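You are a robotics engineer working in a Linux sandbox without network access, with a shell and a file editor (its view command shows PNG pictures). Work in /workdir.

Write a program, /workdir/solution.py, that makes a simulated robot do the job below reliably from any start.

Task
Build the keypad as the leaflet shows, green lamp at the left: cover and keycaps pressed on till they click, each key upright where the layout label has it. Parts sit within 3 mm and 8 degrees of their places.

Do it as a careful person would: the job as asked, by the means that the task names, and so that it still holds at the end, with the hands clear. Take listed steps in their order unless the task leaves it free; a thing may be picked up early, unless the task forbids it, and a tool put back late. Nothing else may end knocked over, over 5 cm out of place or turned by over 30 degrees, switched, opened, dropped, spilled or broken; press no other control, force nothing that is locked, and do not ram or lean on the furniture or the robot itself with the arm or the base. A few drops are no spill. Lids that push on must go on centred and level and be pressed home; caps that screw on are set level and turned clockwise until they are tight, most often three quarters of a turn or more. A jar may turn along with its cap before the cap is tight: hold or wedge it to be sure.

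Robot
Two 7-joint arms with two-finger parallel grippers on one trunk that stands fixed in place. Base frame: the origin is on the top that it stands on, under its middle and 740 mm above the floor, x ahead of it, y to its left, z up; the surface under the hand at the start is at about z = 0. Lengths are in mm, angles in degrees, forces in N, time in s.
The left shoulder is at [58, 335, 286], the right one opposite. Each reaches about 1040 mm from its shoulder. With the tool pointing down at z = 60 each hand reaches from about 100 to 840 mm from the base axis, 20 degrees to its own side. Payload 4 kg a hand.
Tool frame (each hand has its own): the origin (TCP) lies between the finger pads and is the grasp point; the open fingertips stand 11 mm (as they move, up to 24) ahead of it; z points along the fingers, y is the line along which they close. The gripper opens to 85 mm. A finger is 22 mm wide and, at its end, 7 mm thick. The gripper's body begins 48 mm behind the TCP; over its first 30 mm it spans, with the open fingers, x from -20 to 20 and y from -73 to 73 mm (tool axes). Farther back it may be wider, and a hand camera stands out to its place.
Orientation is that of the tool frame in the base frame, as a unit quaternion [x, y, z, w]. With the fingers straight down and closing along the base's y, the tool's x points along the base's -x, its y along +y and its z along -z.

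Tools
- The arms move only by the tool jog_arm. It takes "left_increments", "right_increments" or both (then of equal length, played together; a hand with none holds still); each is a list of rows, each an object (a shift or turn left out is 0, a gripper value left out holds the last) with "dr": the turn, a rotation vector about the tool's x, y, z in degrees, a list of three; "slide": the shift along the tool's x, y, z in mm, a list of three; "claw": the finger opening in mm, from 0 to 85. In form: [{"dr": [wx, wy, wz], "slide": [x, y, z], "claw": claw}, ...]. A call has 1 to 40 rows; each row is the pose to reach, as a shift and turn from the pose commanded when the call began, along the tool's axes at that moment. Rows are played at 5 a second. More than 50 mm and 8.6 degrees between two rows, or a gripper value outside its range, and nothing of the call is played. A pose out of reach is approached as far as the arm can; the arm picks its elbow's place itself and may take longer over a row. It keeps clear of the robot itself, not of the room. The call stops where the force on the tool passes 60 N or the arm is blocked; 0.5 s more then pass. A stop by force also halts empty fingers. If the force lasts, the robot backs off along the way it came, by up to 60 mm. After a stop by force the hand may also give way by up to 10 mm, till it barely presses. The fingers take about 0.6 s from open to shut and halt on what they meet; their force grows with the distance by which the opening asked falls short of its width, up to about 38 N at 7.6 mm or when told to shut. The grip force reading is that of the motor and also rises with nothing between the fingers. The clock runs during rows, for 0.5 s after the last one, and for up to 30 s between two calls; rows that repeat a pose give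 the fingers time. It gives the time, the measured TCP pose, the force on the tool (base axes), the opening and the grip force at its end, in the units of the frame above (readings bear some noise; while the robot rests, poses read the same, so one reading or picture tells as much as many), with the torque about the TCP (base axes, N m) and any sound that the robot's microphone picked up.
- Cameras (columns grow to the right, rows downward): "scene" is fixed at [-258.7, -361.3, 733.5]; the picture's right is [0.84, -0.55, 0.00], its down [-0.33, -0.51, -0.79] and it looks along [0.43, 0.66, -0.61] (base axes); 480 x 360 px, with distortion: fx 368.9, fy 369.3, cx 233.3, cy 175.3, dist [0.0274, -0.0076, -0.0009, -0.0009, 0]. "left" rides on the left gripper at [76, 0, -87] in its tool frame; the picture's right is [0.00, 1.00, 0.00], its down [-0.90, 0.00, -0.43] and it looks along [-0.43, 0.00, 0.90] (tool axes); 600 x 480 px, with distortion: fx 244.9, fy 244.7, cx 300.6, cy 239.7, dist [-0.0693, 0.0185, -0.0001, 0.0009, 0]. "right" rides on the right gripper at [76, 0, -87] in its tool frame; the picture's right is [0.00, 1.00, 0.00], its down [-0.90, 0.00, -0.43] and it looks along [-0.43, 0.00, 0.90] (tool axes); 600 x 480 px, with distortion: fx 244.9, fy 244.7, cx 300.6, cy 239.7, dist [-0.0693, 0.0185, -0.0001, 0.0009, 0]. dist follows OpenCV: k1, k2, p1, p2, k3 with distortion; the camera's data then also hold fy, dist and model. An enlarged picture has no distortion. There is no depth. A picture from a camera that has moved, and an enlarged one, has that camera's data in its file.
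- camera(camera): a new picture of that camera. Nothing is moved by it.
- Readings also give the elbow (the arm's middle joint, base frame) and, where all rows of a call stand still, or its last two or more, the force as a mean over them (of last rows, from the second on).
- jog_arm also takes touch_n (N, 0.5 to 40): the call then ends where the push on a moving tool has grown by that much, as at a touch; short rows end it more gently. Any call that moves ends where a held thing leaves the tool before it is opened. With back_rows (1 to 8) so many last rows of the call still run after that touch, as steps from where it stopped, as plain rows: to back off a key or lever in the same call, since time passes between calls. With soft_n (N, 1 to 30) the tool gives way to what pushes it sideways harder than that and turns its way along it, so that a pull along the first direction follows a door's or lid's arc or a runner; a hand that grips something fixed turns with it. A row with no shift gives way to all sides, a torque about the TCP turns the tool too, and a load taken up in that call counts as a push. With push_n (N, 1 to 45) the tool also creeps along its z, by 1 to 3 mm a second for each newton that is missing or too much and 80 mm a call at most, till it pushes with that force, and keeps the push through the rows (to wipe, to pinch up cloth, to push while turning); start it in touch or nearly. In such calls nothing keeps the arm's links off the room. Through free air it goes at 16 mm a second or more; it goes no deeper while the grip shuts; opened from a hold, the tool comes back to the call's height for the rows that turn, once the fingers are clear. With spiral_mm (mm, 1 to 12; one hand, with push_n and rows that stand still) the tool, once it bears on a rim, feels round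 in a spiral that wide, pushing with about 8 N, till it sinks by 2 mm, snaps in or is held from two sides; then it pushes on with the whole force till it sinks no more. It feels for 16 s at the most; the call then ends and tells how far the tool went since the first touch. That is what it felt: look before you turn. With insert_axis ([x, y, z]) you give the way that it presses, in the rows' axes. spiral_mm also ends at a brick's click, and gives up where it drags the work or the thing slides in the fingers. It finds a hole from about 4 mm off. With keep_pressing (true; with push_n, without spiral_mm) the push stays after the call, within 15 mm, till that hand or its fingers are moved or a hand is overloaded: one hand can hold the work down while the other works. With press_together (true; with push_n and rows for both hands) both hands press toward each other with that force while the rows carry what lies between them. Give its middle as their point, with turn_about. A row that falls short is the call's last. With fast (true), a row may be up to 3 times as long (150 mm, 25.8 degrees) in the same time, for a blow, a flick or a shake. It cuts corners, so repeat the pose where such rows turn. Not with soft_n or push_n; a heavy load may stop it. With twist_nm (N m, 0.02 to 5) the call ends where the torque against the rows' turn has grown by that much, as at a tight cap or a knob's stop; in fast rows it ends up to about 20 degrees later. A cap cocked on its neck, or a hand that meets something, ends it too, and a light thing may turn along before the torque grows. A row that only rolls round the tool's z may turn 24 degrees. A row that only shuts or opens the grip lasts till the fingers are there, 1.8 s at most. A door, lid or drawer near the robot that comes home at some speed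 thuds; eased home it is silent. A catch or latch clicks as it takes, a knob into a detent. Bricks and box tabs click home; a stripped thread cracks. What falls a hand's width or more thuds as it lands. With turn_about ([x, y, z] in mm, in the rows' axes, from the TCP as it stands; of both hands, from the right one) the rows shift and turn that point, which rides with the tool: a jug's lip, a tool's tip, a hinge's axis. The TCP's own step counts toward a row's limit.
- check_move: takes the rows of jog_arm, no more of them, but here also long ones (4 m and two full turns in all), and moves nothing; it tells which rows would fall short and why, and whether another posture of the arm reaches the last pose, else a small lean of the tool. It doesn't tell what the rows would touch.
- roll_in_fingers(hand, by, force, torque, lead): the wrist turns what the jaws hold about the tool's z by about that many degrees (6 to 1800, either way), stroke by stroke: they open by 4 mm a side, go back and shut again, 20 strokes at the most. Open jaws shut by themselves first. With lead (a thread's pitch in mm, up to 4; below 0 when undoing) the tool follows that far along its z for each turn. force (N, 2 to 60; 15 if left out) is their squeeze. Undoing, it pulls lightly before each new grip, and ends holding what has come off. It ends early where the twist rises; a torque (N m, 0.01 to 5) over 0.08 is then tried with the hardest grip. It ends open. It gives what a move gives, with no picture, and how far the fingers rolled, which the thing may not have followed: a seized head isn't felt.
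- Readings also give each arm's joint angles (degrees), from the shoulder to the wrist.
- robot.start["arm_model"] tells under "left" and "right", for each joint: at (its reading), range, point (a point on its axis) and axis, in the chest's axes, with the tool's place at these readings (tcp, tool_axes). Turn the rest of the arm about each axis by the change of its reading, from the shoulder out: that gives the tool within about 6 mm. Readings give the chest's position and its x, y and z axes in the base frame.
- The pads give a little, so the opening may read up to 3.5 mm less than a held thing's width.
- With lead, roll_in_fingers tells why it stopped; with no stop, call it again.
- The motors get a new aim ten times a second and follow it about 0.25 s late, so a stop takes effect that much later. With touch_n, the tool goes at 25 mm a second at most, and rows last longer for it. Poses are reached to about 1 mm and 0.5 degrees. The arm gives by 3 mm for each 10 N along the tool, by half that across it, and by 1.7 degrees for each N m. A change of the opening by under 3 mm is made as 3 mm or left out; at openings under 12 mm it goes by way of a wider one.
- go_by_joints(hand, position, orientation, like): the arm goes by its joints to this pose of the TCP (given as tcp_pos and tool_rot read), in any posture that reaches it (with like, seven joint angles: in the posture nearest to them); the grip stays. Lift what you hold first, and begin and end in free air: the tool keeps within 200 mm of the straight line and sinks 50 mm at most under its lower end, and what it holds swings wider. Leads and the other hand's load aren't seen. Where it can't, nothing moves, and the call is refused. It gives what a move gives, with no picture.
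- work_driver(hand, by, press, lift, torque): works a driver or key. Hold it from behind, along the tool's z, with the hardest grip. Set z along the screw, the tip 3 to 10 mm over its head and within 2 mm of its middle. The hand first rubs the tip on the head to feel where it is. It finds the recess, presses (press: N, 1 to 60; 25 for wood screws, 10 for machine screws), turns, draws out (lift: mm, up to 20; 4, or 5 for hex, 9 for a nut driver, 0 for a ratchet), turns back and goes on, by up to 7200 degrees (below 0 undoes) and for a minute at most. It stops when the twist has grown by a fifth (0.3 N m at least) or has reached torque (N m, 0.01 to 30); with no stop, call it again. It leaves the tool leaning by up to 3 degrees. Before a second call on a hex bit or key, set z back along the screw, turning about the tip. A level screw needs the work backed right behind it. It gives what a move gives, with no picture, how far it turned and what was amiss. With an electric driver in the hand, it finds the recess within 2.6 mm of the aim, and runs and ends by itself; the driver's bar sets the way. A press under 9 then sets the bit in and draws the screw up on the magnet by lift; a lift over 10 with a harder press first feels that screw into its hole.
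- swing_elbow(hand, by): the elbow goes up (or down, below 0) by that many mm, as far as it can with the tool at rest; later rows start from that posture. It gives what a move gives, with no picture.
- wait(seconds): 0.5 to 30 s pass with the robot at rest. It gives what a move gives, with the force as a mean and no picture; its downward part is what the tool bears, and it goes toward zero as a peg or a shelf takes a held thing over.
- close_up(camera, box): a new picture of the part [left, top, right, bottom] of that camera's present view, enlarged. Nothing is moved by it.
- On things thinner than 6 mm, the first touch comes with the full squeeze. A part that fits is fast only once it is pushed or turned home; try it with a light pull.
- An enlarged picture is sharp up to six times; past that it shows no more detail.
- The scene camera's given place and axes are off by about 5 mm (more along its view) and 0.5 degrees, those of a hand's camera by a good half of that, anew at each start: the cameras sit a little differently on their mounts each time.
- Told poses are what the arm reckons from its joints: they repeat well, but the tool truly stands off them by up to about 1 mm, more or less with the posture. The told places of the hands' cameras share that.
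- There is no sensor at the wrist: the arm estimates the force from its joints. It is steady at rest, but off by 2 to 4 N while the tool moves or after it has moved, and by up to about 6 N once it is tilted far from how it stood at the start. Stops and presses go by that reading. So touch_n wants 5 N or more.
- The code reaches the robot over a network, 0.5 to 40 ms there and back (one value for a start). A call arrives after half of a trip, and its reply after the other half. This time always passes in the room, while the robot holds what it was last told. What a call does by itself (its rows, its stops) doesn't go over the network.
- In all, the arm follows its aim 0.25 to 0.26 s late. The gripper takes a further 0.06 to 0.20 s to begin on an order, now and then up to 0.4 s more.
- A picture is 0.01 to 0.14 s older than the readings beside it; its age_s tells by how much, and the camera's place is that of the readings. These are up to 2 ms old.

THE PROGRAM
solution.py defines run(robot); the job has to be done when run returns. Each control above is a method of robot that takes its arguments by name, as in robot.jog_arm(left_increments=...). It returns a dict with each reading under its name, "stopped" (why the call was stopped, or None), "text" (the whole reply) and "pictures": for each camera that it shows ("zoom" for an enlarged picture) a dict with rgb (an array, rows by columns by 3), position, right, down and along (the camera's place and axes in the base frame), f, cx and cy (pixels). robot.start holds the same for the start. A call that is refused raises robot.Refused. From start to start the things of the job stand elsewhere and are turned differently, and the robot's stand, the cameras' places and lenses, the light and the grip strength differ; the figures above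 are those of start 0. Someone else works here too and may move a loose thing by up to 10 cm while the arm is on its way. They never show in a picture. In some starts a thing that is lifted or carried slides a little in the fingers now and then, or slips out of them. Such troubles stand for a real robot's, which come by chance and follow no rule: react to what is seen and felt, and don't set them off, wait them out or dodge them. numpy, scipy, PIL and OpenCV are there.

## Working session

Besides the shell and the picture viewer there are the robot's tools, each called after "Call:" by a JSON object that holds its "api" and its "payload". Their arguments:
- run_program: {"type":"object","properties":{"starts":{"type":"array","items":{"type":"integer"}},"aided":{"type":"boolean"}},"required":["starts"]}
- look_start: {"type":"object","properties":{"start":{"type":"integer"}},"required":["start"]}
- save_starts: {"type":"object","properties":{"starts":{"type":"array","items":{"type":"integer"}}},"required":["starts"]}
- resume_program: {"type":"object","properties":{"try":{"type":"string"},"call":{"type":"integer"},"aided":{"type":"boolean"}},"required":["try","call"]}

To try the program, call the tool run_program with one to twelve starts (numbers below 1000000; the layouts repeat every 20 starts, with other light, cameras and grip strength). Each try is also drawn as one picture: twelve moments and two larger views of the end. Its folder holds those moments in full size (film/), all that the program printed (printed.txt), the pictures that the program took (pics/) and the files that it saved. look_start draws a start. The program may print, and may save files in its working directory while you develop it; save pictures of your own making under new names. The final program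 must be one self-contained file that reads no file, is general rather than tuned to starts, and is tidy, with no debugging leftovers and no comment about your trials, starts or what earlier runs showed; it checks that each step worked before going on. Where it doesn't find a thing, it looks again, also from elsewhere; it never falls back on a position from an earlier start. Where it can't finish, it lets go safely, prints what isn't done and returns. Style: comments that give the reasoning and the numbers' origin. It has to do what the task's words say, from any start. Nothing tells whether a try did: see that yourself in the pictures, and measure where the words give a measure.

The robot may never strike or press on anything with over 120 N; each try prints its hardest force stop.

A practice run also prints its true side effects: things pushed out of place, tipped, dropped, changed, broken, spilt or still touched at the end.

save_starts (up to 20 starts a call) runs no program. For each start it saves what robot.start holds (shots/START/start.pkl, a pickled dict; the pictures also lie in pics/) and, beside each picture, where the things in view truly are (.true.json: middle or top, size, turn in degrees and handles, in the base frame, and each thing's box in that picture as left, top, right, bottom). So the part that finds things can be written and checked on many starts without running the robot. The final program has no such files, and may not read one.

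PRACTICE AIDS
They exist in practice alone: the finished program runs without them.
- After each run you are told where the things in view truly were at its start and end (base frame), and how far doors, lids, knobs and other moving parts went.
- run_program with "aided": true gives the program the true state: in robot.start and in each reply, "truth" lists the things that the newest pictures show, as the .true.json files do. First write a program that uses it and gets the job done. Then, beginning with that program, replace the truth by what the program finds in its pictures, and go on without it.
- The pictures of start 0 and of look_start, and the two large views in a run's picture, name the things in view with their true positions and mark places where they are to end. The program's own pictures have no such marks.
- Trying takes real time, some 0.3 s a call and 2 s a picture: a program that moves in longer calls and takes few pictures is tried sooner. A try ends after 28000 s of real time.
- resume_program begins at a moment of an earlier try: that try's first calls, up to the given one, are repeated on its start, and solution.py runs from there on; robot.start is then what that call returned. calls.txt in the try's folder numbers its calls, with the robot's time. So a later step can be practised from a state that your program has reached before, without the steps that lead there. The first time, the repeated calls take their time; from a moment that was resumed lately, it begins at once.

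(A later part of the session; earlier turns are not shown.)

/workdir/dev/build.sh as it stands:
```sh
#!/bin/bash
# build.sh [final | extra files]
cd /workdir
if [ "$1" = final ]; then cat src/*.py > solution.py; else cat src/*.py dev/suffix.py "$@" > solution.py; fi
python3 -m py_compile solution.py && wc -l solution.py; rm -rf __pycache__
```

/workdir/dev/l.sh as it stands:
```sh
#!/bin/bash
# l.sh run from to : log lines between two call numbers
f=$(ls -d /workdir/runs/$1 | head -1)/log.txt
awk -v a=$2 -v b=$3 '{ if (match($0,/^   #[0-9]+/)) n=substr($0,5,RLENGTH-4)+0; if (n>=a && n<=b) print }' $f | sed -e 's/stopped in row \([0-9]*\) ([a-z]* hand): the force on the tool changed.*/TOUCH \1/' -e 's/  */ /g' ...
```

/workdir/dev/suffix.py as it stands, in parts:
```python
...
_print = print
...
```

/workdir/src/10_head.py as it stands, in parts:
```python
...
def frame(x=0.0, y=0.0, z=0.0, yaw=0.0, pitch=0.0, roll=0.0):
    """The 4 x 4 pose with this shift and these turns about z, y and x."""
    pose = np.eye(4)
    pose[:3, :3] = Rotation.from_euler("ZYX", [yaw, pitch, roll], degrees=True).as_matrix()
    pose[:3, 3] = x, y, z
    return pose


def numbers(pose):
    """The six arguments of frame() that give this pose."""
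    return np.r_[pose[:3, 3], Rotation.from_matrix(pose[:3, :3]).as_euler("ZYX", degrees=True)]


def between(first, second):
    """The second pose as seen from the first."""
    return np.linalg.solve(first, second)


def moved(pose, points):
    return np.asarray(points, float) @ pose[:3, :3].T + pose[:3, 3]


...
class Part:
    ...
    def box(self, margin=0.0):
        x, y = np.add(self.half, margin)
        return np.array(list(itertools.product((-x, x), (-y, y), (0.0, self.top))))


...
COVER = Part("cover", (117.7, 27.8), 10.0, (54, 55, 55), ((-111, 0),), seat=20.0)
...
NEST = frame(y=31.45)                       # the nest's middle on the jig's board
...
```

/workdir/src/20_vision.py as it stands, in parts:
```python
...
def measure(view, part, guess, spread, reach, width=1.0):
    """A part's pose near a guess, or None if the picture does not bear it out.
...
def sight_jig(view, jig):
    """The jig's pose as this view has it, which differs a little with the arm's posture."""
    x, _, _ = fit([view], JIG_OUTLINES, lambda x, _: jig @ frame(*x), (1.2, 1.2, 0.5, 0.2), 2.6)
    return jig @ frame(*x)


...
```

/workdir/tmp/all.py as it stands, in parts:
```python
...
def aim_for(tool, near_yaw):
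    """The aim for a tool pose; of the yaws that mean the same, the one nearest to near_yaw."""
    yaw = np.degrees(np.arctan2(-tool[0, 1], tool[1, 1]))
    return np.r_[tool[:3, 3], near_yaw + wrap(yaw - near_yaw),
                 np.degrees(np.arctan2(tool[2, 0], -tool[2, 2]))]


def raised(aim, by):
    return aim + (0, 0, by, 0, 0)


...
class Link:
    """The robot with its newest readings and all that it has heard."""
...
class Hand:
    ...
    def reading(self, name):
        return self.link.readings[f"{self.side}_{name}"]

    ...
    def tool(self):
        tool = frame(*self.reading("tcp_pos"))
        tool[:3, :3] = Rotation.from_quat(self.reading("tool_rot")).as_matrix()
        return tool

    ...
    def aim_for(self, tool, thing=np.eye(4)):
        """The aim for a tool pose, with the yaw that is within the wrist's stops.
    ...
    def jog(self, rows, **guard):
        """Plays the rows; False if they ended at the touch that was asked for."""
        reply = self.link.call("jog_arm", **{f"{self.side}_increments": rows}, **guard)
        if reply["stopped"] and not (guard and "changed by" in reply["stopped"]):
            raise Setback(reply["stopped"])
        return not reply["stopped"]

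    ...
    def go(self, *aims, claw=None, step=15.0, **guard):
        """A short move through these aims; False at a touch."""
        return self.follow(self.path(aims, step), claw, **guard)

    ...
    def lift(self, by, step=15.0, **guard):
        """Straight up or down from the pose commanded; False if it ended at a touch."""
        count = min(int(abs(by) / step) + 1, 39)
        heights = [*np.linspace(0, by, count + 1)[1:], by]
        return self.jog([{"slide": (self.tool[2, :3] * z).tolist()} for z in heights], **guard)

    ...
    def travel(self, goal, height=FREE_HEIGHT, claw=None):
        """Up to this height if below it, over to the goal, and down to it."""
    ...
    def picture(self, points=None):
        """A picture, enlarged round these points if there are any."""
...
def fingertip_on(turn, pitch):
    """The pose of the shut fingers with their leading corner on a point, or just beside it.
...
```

Call:
{"api": "resume_program", "payload": {"try": "038_start28", "call": 139}}

```text
start 28: the program ran to its end; ended at 240 s after 18 calls; force stops 0; side effects: none; picture: runs/041_start28/film.png
truly, at the start (base frame, mm): keypad back plate middle [11.0, 683.0, 7.0], turned 68.0 degrees; keypad circuit sheet middle [382.0, 830.0, 28.0], turned -91.0 degrees; rubber dome sheet middle [300.0, 834.0, 31.0], turned -89.0 degrees; keypad cover middle [386.0, 538.0, 8.0], turned -86.0 degrees; keycap middle [238.0, 144.0, 12.0], turned -99.0 degrees; keycap middle [191.0, 150.0, 12.0], turned -93.0 degrees; keycap middle [289.0, 138.0, 12.0], turned -96.0 degrees; keycap middle [204.0, 253.0, 12.0], turned -101.0 degrees; keycap middle [336.0, 130.0, 12.0], turned -96.0 degrees; keycap middle [302.0, 236.0, 12.0],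 turned -93.0 degrees; keycap middle [294.0, 186.0, 12.0], turned -95.0 degrees; keycap middle [197.0, 203.0, 12.0], turned -99.0 degrees; keycap middle [260.0, 295.0, 12.0], turned -94.0 degrees; keycap middle [358.0, 280.0, 12.0], turned -95.0 degrees; keycap middle [248.0, 194.0, 12.0], turned -102.0 degrees; keycap middle [212.0, 301.0, 12.0], turned -98.0 degrees
truly, at the end (base frame, mm): keypad back plate middle [276.0, 532.0, 19.0], turned -90.0 degrees; keypad cover middle [276.0, 538.0, 29.0], turned -90.0 degrees; keycap middle [238.0, 144.0, 12.0], turned -99.0 degrees; keycap middle [191.0, 150.0, 12.0], turned -93.0 degrees; keycap middle [289.0, 138.0, 12.0], turned -96.0 degrees; keycap middle [204.0, 253.0, 12.0], turned -101.0 degrees; keycap middle [336.0, 130.0, 12.0], turned -96.0 degrees; keycap middle [302.0, 236.0, 12.0], turned -93.0 degrees; keycap middle [294.0, 186.0, 12.0], turned -95.0 degrees; keycap middle [197.0, 203.0, 12.0], turned -99.0 degrees; keycap middle [260.0, 295.0, 12.0], turned -94.0 degrees; keycap middle [358.0, 280.0, 12.0], turned -95.0 degrees; keycap middle [248.0, 194.0, 12.0], turned -102.0 degrees; keycap middle [212.0, 301.0, 12.0], turned -98.0 degrees; keycap middle [351.0, 230.0, 12.0], turned -105.0 degrees; keycap middle [252.0, 242.0, 12.0], turned -93.0 degrees
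cover [-0.52  0.29 20.69 -0.12 -0.25  0.08]
down [275.7 534.6  55.4] [-3.4, -5.4, 37.4] ['snap']
up 1.5 [275.1 534.2  60.7] [-1.6, -0.7, -2.1] ['pop']
down [276.2 534.6  54.9] [-3.9, -3.6, 36.8] ['snap']
up 3 [275.7 534.1  61.1] [-1.1, -1.3, -1.9] ['pop']
down [275.3 534.8  55. ] [-4.4, -5.8, 42.5] ['snap']
up 1 [274.6 533.9  60.2] [-0.8, -1.1, -1.5] ['pop']
cover [-0.69  0.16 20.69 -0.1  -0.45  0.1 ]
calls 18 real s 71
```

```bash
cd /workdir; cat > dev/p1.py <<'E'

def probe(robot):
    link = Link(robot); hand = Hand(link, 'left')
    def st(tag):
        _print(tag, hand.aim[:3], hand.reading('force'), link.sounds); link.sounds.clear()
    hand.mount_error = frame(0.09, -0.14, -2.12, -0.19, 0.16, -0.03)
    jig = frame(275.06, 537.22, 0, -89.94) @ np.linalg.inv(NEST); hand.leaflet = 430
    N = jig @ NEST
    def see():
        hand.travel(np.array([337.3, 537.6, 95.1, -0.12, 10.21]), claw=85)
        v = hand.picture(moved(N @ frame(z=20), COVER.box(22)))
        j = sight_jig(v, jig); p = measure(v, COVER, j @ NEST @ frame(z=21), (3, 3, 3, 1, 2, 3), 3)
        _print('cover', numbers(between(j @ NEST, p)))
    aim = hand.aim_for(N @ frame(z=31) @ fingertip_on(0, -10)); aim[1] = 534
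    for way in ((0, -1.5), (1.5, 0), (0, -1.5), (-1.5, 0)):
        hand.travel(raised(aim, 12), claw=0)
        hand.go(raised(aim, 2), step=6)
        hand.lift(-4.5, step=1.5); st('touch')
        hand.jog([{"slide": (np.array([*way, 0]) @ hand.tool[:3, :3] * k).tolist()} for k in (0.25, .5, .75, 1, 1)]); st('drag %s' % (way,))
        hand.lift(-7, step=1.5); st('down')
        hand.lift(14, step=3)
        popped = 'pop' in link.sounds; st('up')
        see()
        if not popped: break
E
dev/build.sh dev/p1.py
```

```text
1516 solution.py
```

Call:
{"api": "resume_program", "payload": {"try": "038_start28", "call": 139}}

```text
start 28: the program ran to its end; ended at 216 s after 10 calls; force stops 0; side effects: none; picture: runs/042_start28/film.png
truly, at the start (base frame, mm): keypad back plate middle [11.0, 683.0, 7.0], turned 68.0 degrees; keypad circuit sheet middle [382.0, 830.0, 28.0], turned -91.0 degrees; rubber dome sheet middle [300.0, 834.0, 31.0], turned -89.0 degrees; keypad cover middle [386.0, 538.0, 8.0], turned -86.0 degrees; keycap middle [238.0, 144.0, 12.0], turned -99.0 degrees; keycap middle [191.0, 150.0, 12.0], turned -93.0 degrees; keycap middle [289.0, 138.0, 12.0], turned -96.0 degrees; keycap middle [204.0, 253.0, 12.0], turned -101.0 degrees; keycap middle [336.0, 130.0, 12.0], turned -96.0 degrees; keycap middle [302.0, 236.0, 12.0], turned -93.0 degrees; keycap middle [294.0, 186.0, 12.0], turned -95.0 degrees; keycap middle [197.0, 203.0, 12.0], turned -99.0 degrees; keycap middle [260.0, 295.0, 12.0], turned -94.0 degrees; keycap middle [358.0, 280.0, 12.0], turned -95.0 degrees; keycap middle [248.0, 194.0, 12.0], turned -102.0 degrees; keycap middle [212.0, 301.0, 12.0], turned -98.0 degrees
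truly, at the end (base frame, mm): keypad back plate middle [276.0, 531.0, 19.0], turned -90.0 degrees; keypad cover middle [276.0, 537.0, 29.0], turned -90.0 degrees; keycap middle [238.0, 144.0, 12.0], turned -99.0 degrees; keycap middle [191.0, 150.0, 12.0], turned -93.0 degrees; keycap middle [289.0, 138.0, 12.0], turned -96.0 degrees; keycap middle [204.0, 253.0, 12.0], turned -101.0 degrees; keycap middle [336.0, 130.0, 12.0], turned -96.0 degrees; keycap middle [302.0, 236.0, 12.0], turned -93.0 degrees; keycap middle [294.0, 186.0, 12.0], turned -95.0 degrees; keycap middle [197.0, 203.0, 12.0], turned -99.0 degrees; keycap middle [260.0, 295.0, 12.0], turned -94.0 degrees; keycap middle [358.0, 280.0, 12.0], turned -95.0 degrees; keycap middle [248.0, 194.0, 12.0], turned -102.0 degrees; keycap middle [212.0, 301.0, 12.0], turned -98.0 degrees; keycap middle [351.0, 230.0, 12.0], turned -105.0 degrees; keycap middle [252.0, 242.0, 12.0], turned -93.0 degrees
touch [275.3 534.7  56.5] [-0.2, -1.5, 6.5] []
drag (0, -1.5) [275.7 534.5  56.5] [-1.7, -0.3, 5.9] []
down [275.9 534.5  55.8] [-2.6, -2.0, 21.4] []
up [275.7 532.8  61.4] [-1.3, -0.3, -0.5] []
cover [ 0.07  0.48 20.67 -0.14 -0.6   0.07]
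calls 10 real s 23
```

```bash
cd /workdir; sed -i 's/hand.lift(-7, step=1.5); st(.down.)/hand.lift(-10, step=1.5); _print(link.sounds, hand.aim[:3], hand.reading("force"))/; s/hand.lift(14, step=3)/hand.lift(17, step=3)/; s/popped = .pop. in link.sounds; st(.up.)/popped = not link.latched; st("up")/; s/((0, -1.5), (1.5, 0), (0, -1.5), (-1.5, 0))/((0, -2), (2, 0), (-2, 0), (0, 2), (-3, 0))/' dev/p1.py; dev/build.sh dev/p1.py
```

```text
1516 solution.py
```

Call:
{"api": "resume_program", "payload": {"try": "038_start28", "call": 139}}

```text
start 28: the program ran to its end; ended at 251 s after 30 calls; force stops 0; side effects: none; picture: runs/043_start28/film.png
truly, at the start (base frame, mm): keypad back plate middle [11.0, 683.0, 7.0], turned 68.0 degrees; keypad circuit sheet middle [382.0, 830.0, 28.0], turned -91.0 degrees; rubber dome sheet middle [300.0, 834.0, 31.0], turned -89.0 degrees; keypad cover middle [386.0, 538.0, 8.0], turned -86.0 degrees; keycap middle [238.0, 144.0, 12.0], turned -99.0 degrees; keycap middle [191.0, 150.0, 12.0], turned -93.0 degrees; keycap middle [289.0, 138.0, 12.0], turned -96.0 degrees; keycap middle [204.0, 253.0, 12.0], turned -101.0 degrees; keycap middle [336.0, 130.0, 12.0], turned -96.0 degrees; keycap middle [302.0, 236.0, 12.0], turned -93.0 degrees; keycap middle [294.0, 186.0, 12.0], turned -95.0 degrees; keycap middle [197.0, 203.0, 12.0], turned -99.0 degrees; keycap middle [260.0, 295.0, 12.0], turned -94.0 degrees; keycap middle [358.0, 280.0, 12.0], turned -95.0 degrees; keycap middle [248.0, 194.0, 12.0], turned -102.0 degrees; keycap middle [212.0, 301.0, 12.0], turned -98.0 degrees
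truly, at the end (base frame, mm): keypad back plate middle [275.0, 532.0, 19.0], turned -90.0 degrees; keypad cover middle [275.0, 538.0, 28.0], turned -90.0 degrees; keycap middle [238.0, 144.0, 12.0], turned -99.0 degrees; keycap middle [191.0, 150.0, 12.0], turned -93.0 degrees; keycap middle [289.0, 138.0, 12.0], turned -96.0 degrees; keycap middle [204.0, 253.0, 12.0], turned -101.0 degrees; keycap middle [336.0, 130.0, 12.0], turned -96.0 degrees; keycap middle [302.0, 236.0, 12.0], turned -93.0 degrees; keycap middle [294.0, 186.0, 12.0], turned -95.0 degrees; keycap middle [197.0, 203.0, 12.0], turned -99.0 degrees; keycap middle [260.0, 295.0, 12.0], turned -94.0 degrees; keycap middle [358.0, 280.0, 12.0], turned -95.0 degrees; keycap middle [248.0, 194.0, 12.0], turned -102.0 degrees; keycap middle [212.0, 301.0, 12.0], turned -98.0 degrees; keycap middle [351.0, 230.0, 12.0], turned -105.0 degrees; keycap middle [252.0, 242.0, 12.0], turned -93.0 degrees
touch [275.5 534.6  56.5] [-0.2, -1.5, 6.2] []
drag (0, -2) [275.7 534.2  56.5] [-1.6, 1.3, 6.2] []
['snap'] [275.8 534.1  55.2] [-4.6, -1.5, 29.7]
up [275.3 532.3  61.3] [-0.7, -1.3, -0.9] ['snap', 'pop']
cover [-0.58  0.17 20.74 -0.11 -0.49  0.09]
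touch [276.  534.7  56.6] [-1.2, -1.5, 5.2] []
drag (2, 0) [276.3 534.8  56.5] [-3.6, -0.8, 5.9] []
['snap'] [276.4 534.8  55.1] [-8.0, -2.7, 29.7]
up [277.3 534.4  61. ] [-1.3, -2.1, -0.6] ['snap', 'pop']
cover [-0.95  0.7  20.77 -0.18 -0.36  0.07]
touch [275.5 534.7  56.5] [-0.5, -1.3, 4.8] []
drag (-2, 0) [274.9 534.6  56.4] [1.4, -1.2, 5.0] []
['snap'] [275.  534.3  54.6] [0.4, -3.9, 26.0]
up [273.3 534.6  61.3] [-0.4, -0.5, -0.2] ['snap']
cover [-0.55 -0.72 19.54 -0.14 -0.12  0.1 ]
calls 30 real s 79
```

```bash
cd /workdir; f() { dev/l.sh $1 $2 $3 190 | grep -v -e close_up -e swing | sed 's/ j \[[^]]*\]//; s/ 0\. 0\. *\]/]/' | cut -c1-170; }; f 038_start25 272 314; echo; f 038_start27 272 283;  f 038_start27 318 331
```

```text
 #272 t=431.1 r 2 [ 289.7 -291.6 37. -186.92 -11.85] F [-1.6, -0.3, -0.8] w 16.7 34.7 
 #273 t=432.6 r 5 [ 290.2 -292.1 48.5 -186.92 -11.85] F [-1.0, -1.5, -0.7] w 16.7 35.0 
 #274 t=434.9 r 9 [ 342.3 -53. 74. -180.68 -11.93] F [-0.9, 1.5, -0.7] w 16.7 34.8 
 read 5 0.92 other 0.78 [339.22 -53.28 41. -90.42 -0.07 0.07] vs guess [ 0.27 -0.39 0.26] [([339.0, -53.0, 49.0], -90.0, 0, [41.0, 56.0])]
 #276 t=436.0 r 2 [ 341.8 -52.9 71.8 -180.7 -12.29] F [-0.9, 1.2, -0.1] w 16.7 34.6 
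 #277 t=438.9 r 12 [ 341.8 -53.2 64.4 -180.7 -12.29] F [-1.1, -0.6, -1.1] w 16.7 35.2 
 #278 t=440.0 r 2 [ 341.9 -53.3 64.4 -180.7 -12.29] F [-0.8, -1.0, -1.1] w 22.3 0.0 
 #279 t=441.6 r 5 [ 341.8 -53. 82.2 -180.7 -12.29] F [-0.8, -0.7, -2.2] w 22.3 0.1 
 read 5 0.93 other 0.78 [338.05 -53.54 30.57 -90.98] vs guess [ 0.45 -0.87 -0.6 ] [([338.0, -53.0, 39.0], -90.0, 0, [31.0, 46.0])]
 #281 t=442.6 r 2 [ 335.7 -53.1 83.8 -180.22 -11.82] F [-0.7, -2.0, -2.3] w 0.0 25.3 
 #282 t=443.7 r 3 [ 335.9 -53. 72.7 -180.22 -11.93] F [-0.4, -1.1, -0.5] w 0.0 25.5 
 #283 t=445.9 r 8 [ 337.5 -52.5 70.6 -180.26 -11.71] F [0.0, -1.5, 13.0] w 0.0 25.0 
 #284 t=447.2 r 4 [ 337.7 -52.3 70.5 -180.15 -11.82] F [-1.9, -2.6, 19.2] w 0.0 25.0 
 #285 t=448.5 r 4 [ 337.7 -52.2 70.3 -180.16 -11.59] F [-2.2, -2.4, 25.7] w 0.0 25.2 
 #286 t=449.8 r 4 [ 337.7 -52.1 70.2 -180.16 -11.36] F [-2.3, -4.1, 32.4] w 0.0 24.7 
 #287 t=451.2 r 4 [ 337.8 -52. 70.1 -180.16 -11.36] F [-3.3, -5.5, 39.5] w 0.0 25.2 
 #288 t=452.5 r 4 [ 337.9 -51.9 70.1 -180.16 -11.36] F [-4.7, -6.8, 46.4] w 0.0 24.5 
 #289 t=455.6 r 13 [ 335.9 -52.9 83.4 -180.25 -12.06] F [0.3, -1.8, -1.7] w 0.0 25.2 
 #290 t=456.5 r 2 [ 335.8 -52.9 83.1 -180.25 -12.17] F [0.4, -1.8, -1.5] w 0.0 25.1 
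 #291 t=457.6 r 3 [ 335.6 -53.2 74. -180.7 -11.71] F [-0.3, 0.9, -2.3] w 0.0 24.8 
 #292 t=460.2 r 10 [ 337.7 -52.5 70.5 -180.71 -11.14] F [0.1, -1.4, 17.1] w 0.0 24.9 
 #293 t=461.5 r 4 [ 337.8 -52.4 70.4 -180.71 -11.25] F [-2.4, -2.0, 24.4] w 0.0 24.4 
 #294 t=462.8 r 4 [ 337.8 -52.4 70.3 -180.71 -11.02] F [-2.1, -3.4, 28.8] w 0.0 24.9 
 #295 t=464.1 r 4 [ 337.9 -52.4 70.2 -180.71 -10.91] F [-3.5, -4.7, 35.7] w 0.0 25.0 
 #296 t=465.5 r 4 [ 338.1 -52.4 70. -180.71 -10.78] F [-4.6, -6.1, 42.6] w 0.0 24.9 
 #297 t=468.6 r 13 [ 336.1 -52.8 83.8 -180.7 -11.71] F [-0.2, -0.4, -0.4] w 0.0 25.3 
 #298 t=469.5 r 2 [ 335.9 -53. 83.7 -180.18 -11.93] F [-0.4, -0.4, -0.4] w 0.0 25.6 
 #299 t=470.6 r 3 [ 336. -53.4 73.3 -180.25 -12.17] F [-1.1, -0.3, 0.6] w 0.0 25.5 
 #300 t=473.5 r 12 [ 337.4 -52.9 70.6 -180.25 -11.59] F [-2.6, -5.4, 26.6] w 0.0 24.7 
 #301 t=474.9 r 4 [ 337.5 -52.9 70.4 -180.26 -11.48] F [-3.8, -6.6, 33.8] w 0.0 24.9 
 #302 t=476.2 r 4 [ 337.7 -52.9 70.3 -180.26 -11.36] F [-4.9, -7.7, 40.7] w 0.0 24.8 
 #303 t=477.5 r 4 [ 337.9 -52.9 70.2 -180.26 -11.36] F [-5.7, -8.3, 45.0] w 0.0 24.9 
 #304 t=480.6 r 13 [ 335.8 -53.2 83.3 -180.71 -12.17] F [-1.4, -0.3, -0.8] w 0.0 25.0 
!! key 6 of the far row: the keycap did not click and stay; trying again
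 #305 t=481.5 r 2 [ 335.4 -53.5 89.9 -180.71 -12.17] F [-0.2, -0.9, -0.5] w 0.0 24.9 
 #306 t=483.3 r 6 [ 337. -53.4 82.1 -180.34 9.87] F [-0.9, -0.7, -1.3] w 22.0 0.1 
 read 5 0.91 other 0.77 [338.38 -52.89 30.57 -89.72] vs guess [-0.2 -0.54 0.66] [([339.0, -52.0, 39.0], -90.0, 0, [31.0, 46.0])]
 #308 t=484.4 r 2 [ 343.4 -52.4 83.2 -180.33 9.98] F [-0.6, -0.1, -1.1] w 0.0 28.0 
 #309 t=485.5 r 3 [ 342.6 -53.5 73.7 -180.35 10.44] F [-0.4, -0.3, -1.0] w 0.0 28.1 
 #310 t=487.6 r 8 [ 343.1 -53.3 71.2 -180.34 10.33] F [-2.1, -4.0, 15.9] w 0.0 25.0 
 #311 t=488.9 r 4 [ 343.1 -53.1 70.9 -180.34 10.33] F [-3.5, -4.9, 20.4] w 0.0 25.3 
 #312 t=490.2 r 4 [ 343.1 -53.4 70.1 -180.46 10.21] F [-3.9, -6.5, 25.9] w 0.0 24.7 heard: snap
 #313 t=492.8 r 10 [ 342.7 -53.5 83.6 -180.47 10.44] F [0.7, -0.2, -1.3] w 0.0 27.9 
== key 7 of the far row
 #314 t=495.3 r 10 [ 278.9 -342. 56.7 -187.59 -12.41] F [-0.2, -1.1, -2.3] w 32.0 0.0 

 #272 t=458.7 r 9 [ 272.1 -321.5 57.3 -173.39 -12.09] F [0.4, -1.1, -0.9] w 31.9 0.1 
 read 5 0.84 other 0.68 [ 272.72 -319.77 4. -83.28] vs guess [-0.89 3.37 0.18] [([270.0, -320.0, 12.0], -84.0, 0, [4.0, 19.0])]
 #274 t=461.5 r 10 [ 275.6 -318.7 36.6 -173.45 -12.06] F [-0.1, -1.3, 1.0] w 31.9 0.1 
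 #275 t=462.8 r 2 [ 275.6 -318.7 36.6 -173.45 -12.06] F [-0.2, -1.5, 1.1] w 16.8 33.7 
 #276 t=464.3 r 5 [ 275.3 -318.6 48.7 -173.45 -12.06] F [0.9, -0.3, -1.9] w 16.5 33.3 
 #277 t=466.4 r 8 [ 292.3 -101.2 71. -180.14 -11.93] F [-0.3, -1.2, 0.1] w 16.5 33.7 
 read 5 0.83 other 0.69 [ 290.72 -100.45 38.4 -91.03 0.22 0.06] vs guess [-0.62 1.33 -0.89] [([286.0, -101.0, 45.0], -90.0, 1, [37.0, 52.0])]
 #279 t=467.6 r 2 [ 290.9 -102. 70.1 -179.62 -11.94] F [-0.6, -2.1, 1.2] w 16.5 34.0 
 #280 t=469.2 r 12 [ 291.3 -102.1 70.1 -179.62 -11.94] F [-0.3, -2.2, 1.0] w 16.5 33.6 TOUCH 5
 #281 t=478.9 r 2 [ 295.8 -104.1 65.8 -179.36 -12.97] F [0.1, 0.6, 0.3] w 16.5 34.1 the right tool went since the first touch: [4.3, -2.0, -4.7] | stopped in
!! key 6 of the far row: the keycap does not go onto its stem; trying again
 #282 t=481.0 r 8 [ 274.8 -319.5 48.2 -173.64 -11.97] F [0.9, 0.0, -1.7] w 16.5 33.9 
 #283 t=485.1 r 19 [ 275.2 -318.8 38.4 -173.64 -11.97] F [0.6, 0.0, 1.6] w 16.5 34.4 TOUCH 18
 read 6 0.89 other 0.65 [ 289.34 -130.13 29.03 -89.88] vs guess [ 1.89 -0.01 0.49] [([289.0, -131.0, 39.0], -90.0, 0, [31.0, 46.0])]
 #319 t=551.3 r 2 [ 286.2 -128.3 81.9 -180.44 -11.71] F [1.7, -0.2, -0.2] w 0.0 24.9 
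 #320 t=552.4 r 3 [ 285.8 -128.1 72.1 -180.44 -12.17] F [1.8, -1.9, -0.3] w 0.0 24.1 
 #321 t=554.5 r 8 [ 286.9 -127.4 70.8 -180.46 -11.93] F [-0.2, -3.3, 21.0] w 0.0 24.2 
 #322 t=555.9 r 4 [ 286.7 -127.5 70.1 -180.57 -11.82] F [-0.4, -4.2, 25.1] w 0.0 23.5 heard: snap
 #323 t=558.1 r 9 [ 286.1 -127.9 82.3 -180.44 -12.17] F [-1.2, 0.7, -1.1] w 0.0 24.2 
== key 8 of the far row
 #324 t=560.5 r 9 [ 179.6 -368.7 56.4 -180.11 -32.16] F [-0.3, -1.2, 0.9] w 31.9 0.1 
 read 7 0.81 other 0.52 [ 175.78 -367.71 4. -90.45] vs guess [-1.14 4.49 -0.12] [([172.0, -368.0, 12.0], -90.0, 0, [4.0, 19.0])]
 #326 t=563.1 r 9 [ 183.7 -368.1 36.9 -180.58 -32.05] F [0.2, -1.0, 1.5] w 31.9 0.0 
 #327 t=564.4 r 2 [ 183.6 -368.1 36.9 -180.58 -32.05] F [0.4, -0.9, 1.7] w 16.8 33.4 
 #328 t=565.9 r 5 [ 183.5 -367.7 48.7 -180.58 -32.05] F [0.4, -2.8, 0.5] w 16.8 33.8 
 #329 t=568.2 r 9 [ 296.8 -155.4 73.3 -180.42 -31.8 ] F [0.2, -1.7, -0.1] w 16.8 33.8 
 read 7 0.45 other 0.57 [ 290.17 -154.9 40.37 -89.3 0.23 0.21] vs guess [-0.31 1.04 1.12] [([285.0, -155.0, 48.0], -89.0, 0, [40.0, 56.0])]
!! key 8 of the far row: the keycap is not seen in the fingers; trying again
 #331 t=570.8 r 9 [ 183.9 -368.4 48.7 -180.58 -31.91] F [-1.1, -1.9, -1.2] w 16.8 33.9 
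```

```bash
cd /workdir; f() { dev/l.sh $1 $2 $3 230 | grep -v -e close_up -e swing | sed 's/ j \[[^]]*\]//; s/ 0\. 0\. *\]/]/' | cut -c1-${4:-170}; }; f 038_start31 100 122 | grep -e '!!' -e measure -e '#10[5-9]'; f 038_start31 264 312 | grep -e '!!' -e read -e TOUCH -e since -e heard; f 038_start31 583 597 | grep -e read -e '!!' -e keys
```

```text
 measure circuit sheet 8 [327.48 336.11 20.76 -90.66 0.07 0.08] ('vs guess', array([-0.48, 2.78, 1.1 , 0.07, 0.07, 0.08])) [([325.0, 338.0, 20.0], -90.0, 0, [20.0, 21.0])
 measure dome sheet 8 [355.53 631.51 28.34 90.41 0.04 0.27] ('vs guess', array([-1.24, -0.7 , 0.34, 0.41, 0.04, 0.27])) [([350.0, 634.0, 31.0], -89.0, 0, [28.0, 34.0])]
 measure dome sheet 8 [352.15 632.32 29.02 -89.55 0.1 -0.2 ] ('vs guess', array([-0.83, -3.37, 0.66, 0.03, 0.14, 0.07])) [([350.0, 634.0, 31.0], -89.0, 0, [28.0, 34.0])]
 #105 t=142.8 l 8 [ 351.6 585.1 74.1 -269.43 -20.11] F [0.7, -0.1, -0.2] w 64.1 0.0 
 measure dome sheet 5 [349.16 631.01 27.66 -89.59 0.17 -0.13] ('vs guess', array([ 1.28, -3. , -1.37, -0.03, 0.07, 0.07])) [([350.0, 634.0, 31.0], -89.0, 0, [28.0, 34.0])
 #107 t=145.6 l 11 [ 349.7 584.5 49.2 -269.92 -20.19] F [1.2, 0.0, 1.4] w 64.1 0.0 
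 #108 t=147.5 l 2 [ 349.7 584.7 50. -269.75 -20.11] F [0.9, -0.2, 1.4] w 24.5 7.6 stopped in row 2 (left hand): the held thing left the tool; the commanded pose is now th
!! laying the dome sheet: stopped in row 2 (left hand): the held thing left the tool; the commanded pose is now the measured one; trying again
 #109 t=148.8 l 4 [ 349.5 584.5 90.2 -269.85 -19.96] F [0.5, 1.2, -0.5] w 24.5 8.2 
 measure dome sheet 8 [346.51 631.63 29.15 82.42 -0.06 0.09] ('vs guess', array([-1.75, 0.46, 0.13, -1.58, -0.06, 0.09])) [([344.0, 634.0, 31.0], -97.0, 0, [28.0, 34.0])]
 measure dome sheet 5 [344.85 633.26 27.99 -97.64 -0.01 0. ] ('vs guess', array([-1.4 , -1.86, -1.16, -0.06, -0.06, 0.09])) [([344.0, 634.0, 31.0], -97.0, 0, [28.0, 34.0]
 measure dome sheet 8 [326.28 338.3 41.72 -91.39 -1.41 0.05] ('vs guess', array([-2.65, 1. , 0.64, -0.14, -1.03, 0.15])) [([326.0, 336.0, 44.0], -91.0, 1, [40.0, 48.0])]
 measure dome sheet 8 [326.29 336.76 39.7 -90.43 0.67 0.02] ('vs guess', array([ 0.04, 0.01, -0.5 , -0.07, 0.51, -0.24])) [([326.0, 334.0, 42.0], -90.0, 1, [37.0, 47.0])]
 #267 t=385.5 l 11 [ 341.9 372.9 69. -270.7 -12.02] F [1.2, -0.7, 0.7] w 16.7 35.0 TOUCH 8
 #268 t=396.6 l 2 [ 338. 371.3 64.1 -269.8 -12.82] F [1.4, 1.7, 1.6] w 16.7 34.5 the left tool went since the first touch: [-4.1, -1.8, -4.8] | stopped in row 2 (left han
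 read 2 0.89 other 0.80 [337.13 374.7 31.04 -91.07] vs guess [ 2.16 -4.43 -0.5 ] [([338.0, 377.0, 39.0], -90.0, 0, [31.0, 46.0])]
!! key 3 of the far row: the keycap is not seen on its stem; trying again
 read 2 0.86 other 0.77 [337.44 375.45 31. -88.28] vs guess [-0.95 0.4 2.75] [([338.0, 377.0, 39.0], -90.0, 0, [31.0, 46.0])]
 read 2 0.84 other 0.74 [340.74 377.09 41.01 -88.91 -0.31 -0.06] vs guess [ 0.32 -0.91 1.42] [([342.0, 379.0, 49.0], -91.0, 1, [41.0, 57.0])]
 #288 t=425.3 l 11 [ 342.6 379.5 68.2 -272.03 9.57] F [1.5, -1.5, 2.3] w 16.7 35.0 TOUCH 9
 #289 t=431.7 l 2 [ 338.5 378.4 62.3 -272.09 9.51] F [0.3, -0.2, 2.6] w 16.7 34.7 the left tool went since the first touch: [-4.1, -1.2, -5.9] | heard: snap | stopped in 
 read 2 0.87 other 0.80 [337.29 374.73 31.04 -91.16] vs guess [ 2.13 -4.27 -0.59] [([339.0, 377.0, 38.0], -92.0, 0, [30.0, 45.0])]
!! key 3 of the far row: the keycap is not seen on its stem; trying again
 read 2 0.90 other 0.79 [341.82 376.1 31. -93.45] vs guess [-1.09 4.28 -1.56] [([339.0, 377.0, 38.0], -92.0, 0, [30.0, 45.0])]
 #299 t=449.0 l 9 [ 345.2 376.2 68.8 -183.58 -11.95] F [1.3, -0.5, 4.1] w 32.0 0.0 TOUCH 9
!! key 3 of the far row: the fingers met something over the keycap; trying again
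 read 2 0.88 other 0.78 [339.51 380.37 31. -91.61] vs guess [-5.28 1.83 0.28] [([339.0, 377.0, 38.0], -92.0, 0, [30.0, 45.0])]
 read 2 0.86 other 0.72 [341.59 377.28 41.5 -91.65 -0.02 -0.25] vs guess [-0.41 1.07 -0.9 ] [([341.0, 374.0, 48.0], -91.0, 0, [41.0, 56.0])]
 read 9 0.19 other 0.45 [248.28 403.78 12. -84.17] vs guess [-1.82 7.84 10.49] [([312.0, 433.0, 38.0], -92.0, 0, [30.0, 45.0])]
 keys {0: [339, 429, 31, -90], 1: [338, 402, 31, -90], 2: [338, 375, 31, -90], 3: [338, 348, 31, -90], 4: [337, 321, 31, -92], 5: [337, 294, 31, -91], 6: [341, 269, 31, -
!! key 2 of the near row: the keycap is not seen where it was; trying again
 read 9 0.15 other 0.17 [242.82 404.12 12. -78.79] vs guess [ 0.48 7.84 15.37] [([312.0, 433.0, 38.0], -92.0, 0, [30.0, 45.0])]
 keys {0: [339, 429, 31, -90], 1: [338, 402, 31, -90], 2: [338, 375, 31, -93], 3: [338, 347, 31, -89], 4: [337, 321, 31, -90], 5: [337, 294, 31, -90], 6: [341, 269, 31, -
!! key 2 of the near row: the keycap is not seen where it was; trying again
```

```bash
cd /workdir && wc -l src/*.py && cat src/10_head.py
```

```text
  152 src/10_head.py
  408 src/20_vision.py
  305 src/30_hand.py
  549 src/40_job.py
 1414 total
"""Builds the keypad in its jig, in the leaflet's order.

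Back plate into the nest, circuit sheet and dome sheet onto its pins, cover
pressed on with its lamp at the left, then the far and the near row of keycaps.

All places come from the hand cameras. A camera is first calibrated on the jig,
and which key goes where is read off the jig's layout label. Each part is
measured three times: before it is gripped (it may have been moved), in the
fingers just above its place (it may have slid), and after it has been let go.

Lengths are in mm, angles in degrees, forces in N. A thing's frame lies in the
middle of its underside, with x to the right and y away from the robot when it
is the right way round. Sizes and colours were measured in pictures of the kit.
"""
import itertools
from dataclasses import dataclass

import cv2
import numpy as np
from scipy.ndimage import gaussian_filter1d, maximum_filter, median_filter
from scipy.optimize import least_squares, linear_sum_assignment
from scipy.spatial.transform import Rotation


class Setback(Exception):
    """A step did not work out; it may be tried again after a new look."""


class Stuck(Exception):
    """The job cannot go on."""


# ------------------------------------------------------------------ geometry

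def frame(x=0.0, y=0.0, z=0.0, yaw=0.0, pitch=0.0, roll=0.0):
    """The 4 x 4 pose with this shift and these turns about z, y and x."""
    pose = np.eye(4)
    pose[:3, :3] = Rotation.from_euler("ZYX", [yaw, pitch, roll], degrees=True).as_matrix()
    pose[:3, 3] = x, y, z
    return pose


def numbers(pose):
    """The six arguments of frame() that give this pose."""
    return np.r_[pose[:3, 3], Rotation.from_matrix(pose[:3, :3]).as_euler("ZYX", degrees=True)]


def between(first, second):
    """The second pose as seen from the first."""
    return np.linalg.solve(first, second)


def moved(pose, points):
    return np.asarray(points, float) @ pose[:3, :3].T + pose[:3, 3]


def wrap(angle):
    return (angle + 180.0) % 360.0 - 180.0


def unit(vectors):
    return vectors / (np.linalg.norm(vectors, axis=-1, keepdims=True) + 1e-9)


def grid(xs, ys, z=0.0):
    """Points with a row for each y and a column for each x."""
    x, y = np.meshgrid(xs, ys)
    return np.stack([x, y, np.full(x.shape, z)], axis=-1)


def rectangle(left, right, near, far, z, along=40, across=14):
    """An outline: a row for each point, with its place and the outline's direction.

    It runs anticlockwise, so the face that it bounds lies to its left. The
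    corners are left out, as they are rounded.
    """
    corners = np.array([[left, near, z], [right, near, z], [right, far, z], [left, far, z]], float)
    sides = []
    for start, end, count in zip(corners, np.roll(corners, -1, 0), (along, across) * 2):
        way = unit(end - start)
        sides.append(np.c_[np.linspace(start + 2 * way, end - 2 * way, count),
                           np.tile(way, (count, 1))])
    return np.vstack(sides)


def hole(x, y, z, radius):
    """The outline of a hole: clockwise, as the face lies outside it."""
    turn = np.linspace(0, 2 * np.pi, 12, endpoint=False)
    cos, sin = np.cos(turn), np.sin(turn)
    return np.c_[x + radius * cos, y + radius * sin, z + 0 * turn, sin, -cos, 0 * turn]


# ------------------------------------------------------------------- the kit

@dataclass(frozen=True, eq=False)
class Part:
    name: str
    half: tuple        # half the length and the width of its top face
    top: float         # height of that face over its underside
    colour: tuple      # of that face, where the label's paper shows as PAPER
    marks: tuple = ()  # points (x, y) by which its direction is told ...
    solid: bool = False  # ... which have its own colour (a tab), or not (holes, lamp)
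    store: float = 0.0   # height of its underside where it is laid out
    seat: float = 0.0    # the same in the keypad

    @property
    def outline(self):
        x, y = self.half
        return rectangle(-x, x, -y, y, self.top)

    def box(self, margin=0.0):
        x, y = np.add(self.half, margin)
        return np.array(list(itertools.product((-x, x), (-y, y), (0.0, self.top))))


PAPER = (178, 178, 172)
TRAY_BLUE = (58, 92, 150)
HOLES = ((-107.7, 11.0), (107.7, 11.0))     # in both sheets, over the plate's pins
HOLE_RADIUS = 3.35

# The jig's marks lie on the blank head of its label, which is on the near side.
JIG = Part("jig", (144.0, 75.85), 12.0, (173, 152, 110), ((20, -16), (55, -16), (90, -16)))
PLATE = Part("back plate", (117.5, 27.8), 7.3, (118, 122, 126), ((124, -3), (124, 3)),
             solid=True, seat=12.0)
CIRCUIT = Part("circuit sheet", (114.3, 24.6), 0.8, (172, 181, 173), HOLES, store=28.0, seat=20.0)
DOMES = Part("dome sheet", (114.3, 24.6), 1.5, (69, 139, 144), HOLES, store=28.0, seat=20.8)
COVER = Part("cover", (117.7, 27.8), 10.0, (54, 55, 55), ((-111, 0),), seat=20.0)
KEY = Part("keycap", (7.93, 7.93), 15.0, PAPER, store=4.0, seat=30.0)
SHEETS = (CIRCUIT, DOMES)

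NEST = frame(y=31.45)                       # the nest's middle on the jig's board
LABEL = rectangle(-114.0, 114.0, -72.55, -10.55, JIG.top)

# The keys' places in the leaflet's order: (row, column), the far row first.
SLOTS = list(itertools.product(range(2), range(8)))
KEY_PITCH = 27.0
# The middles of their cells in the label, on the jig.
CELLS = np.array([((column - 3.5) * KEY_PITCH, (-34.2, -58.9)[row], JIG.top) for row, column in SLOTS])


def stem_of(slot):
    """Where a key belongs, seen from the keypad's middle at table height."""
    row, column = SLOTS[slot]
    return frame((column - 3.5) * KEY_PITCH, (0.5 - row) * KEY_PITCH, KEY.seat)


def tip_ahead(opening):
    """How far the fingertips stand ahead of the TCP: they swing forward as they close."""
    return float(np.interp(opening, [0, 18, 30, 49, 56, 70, 85],
                           [24.2, 24.3, 23.5, 21.3, 19.8, 16.3, 10.8]))
```

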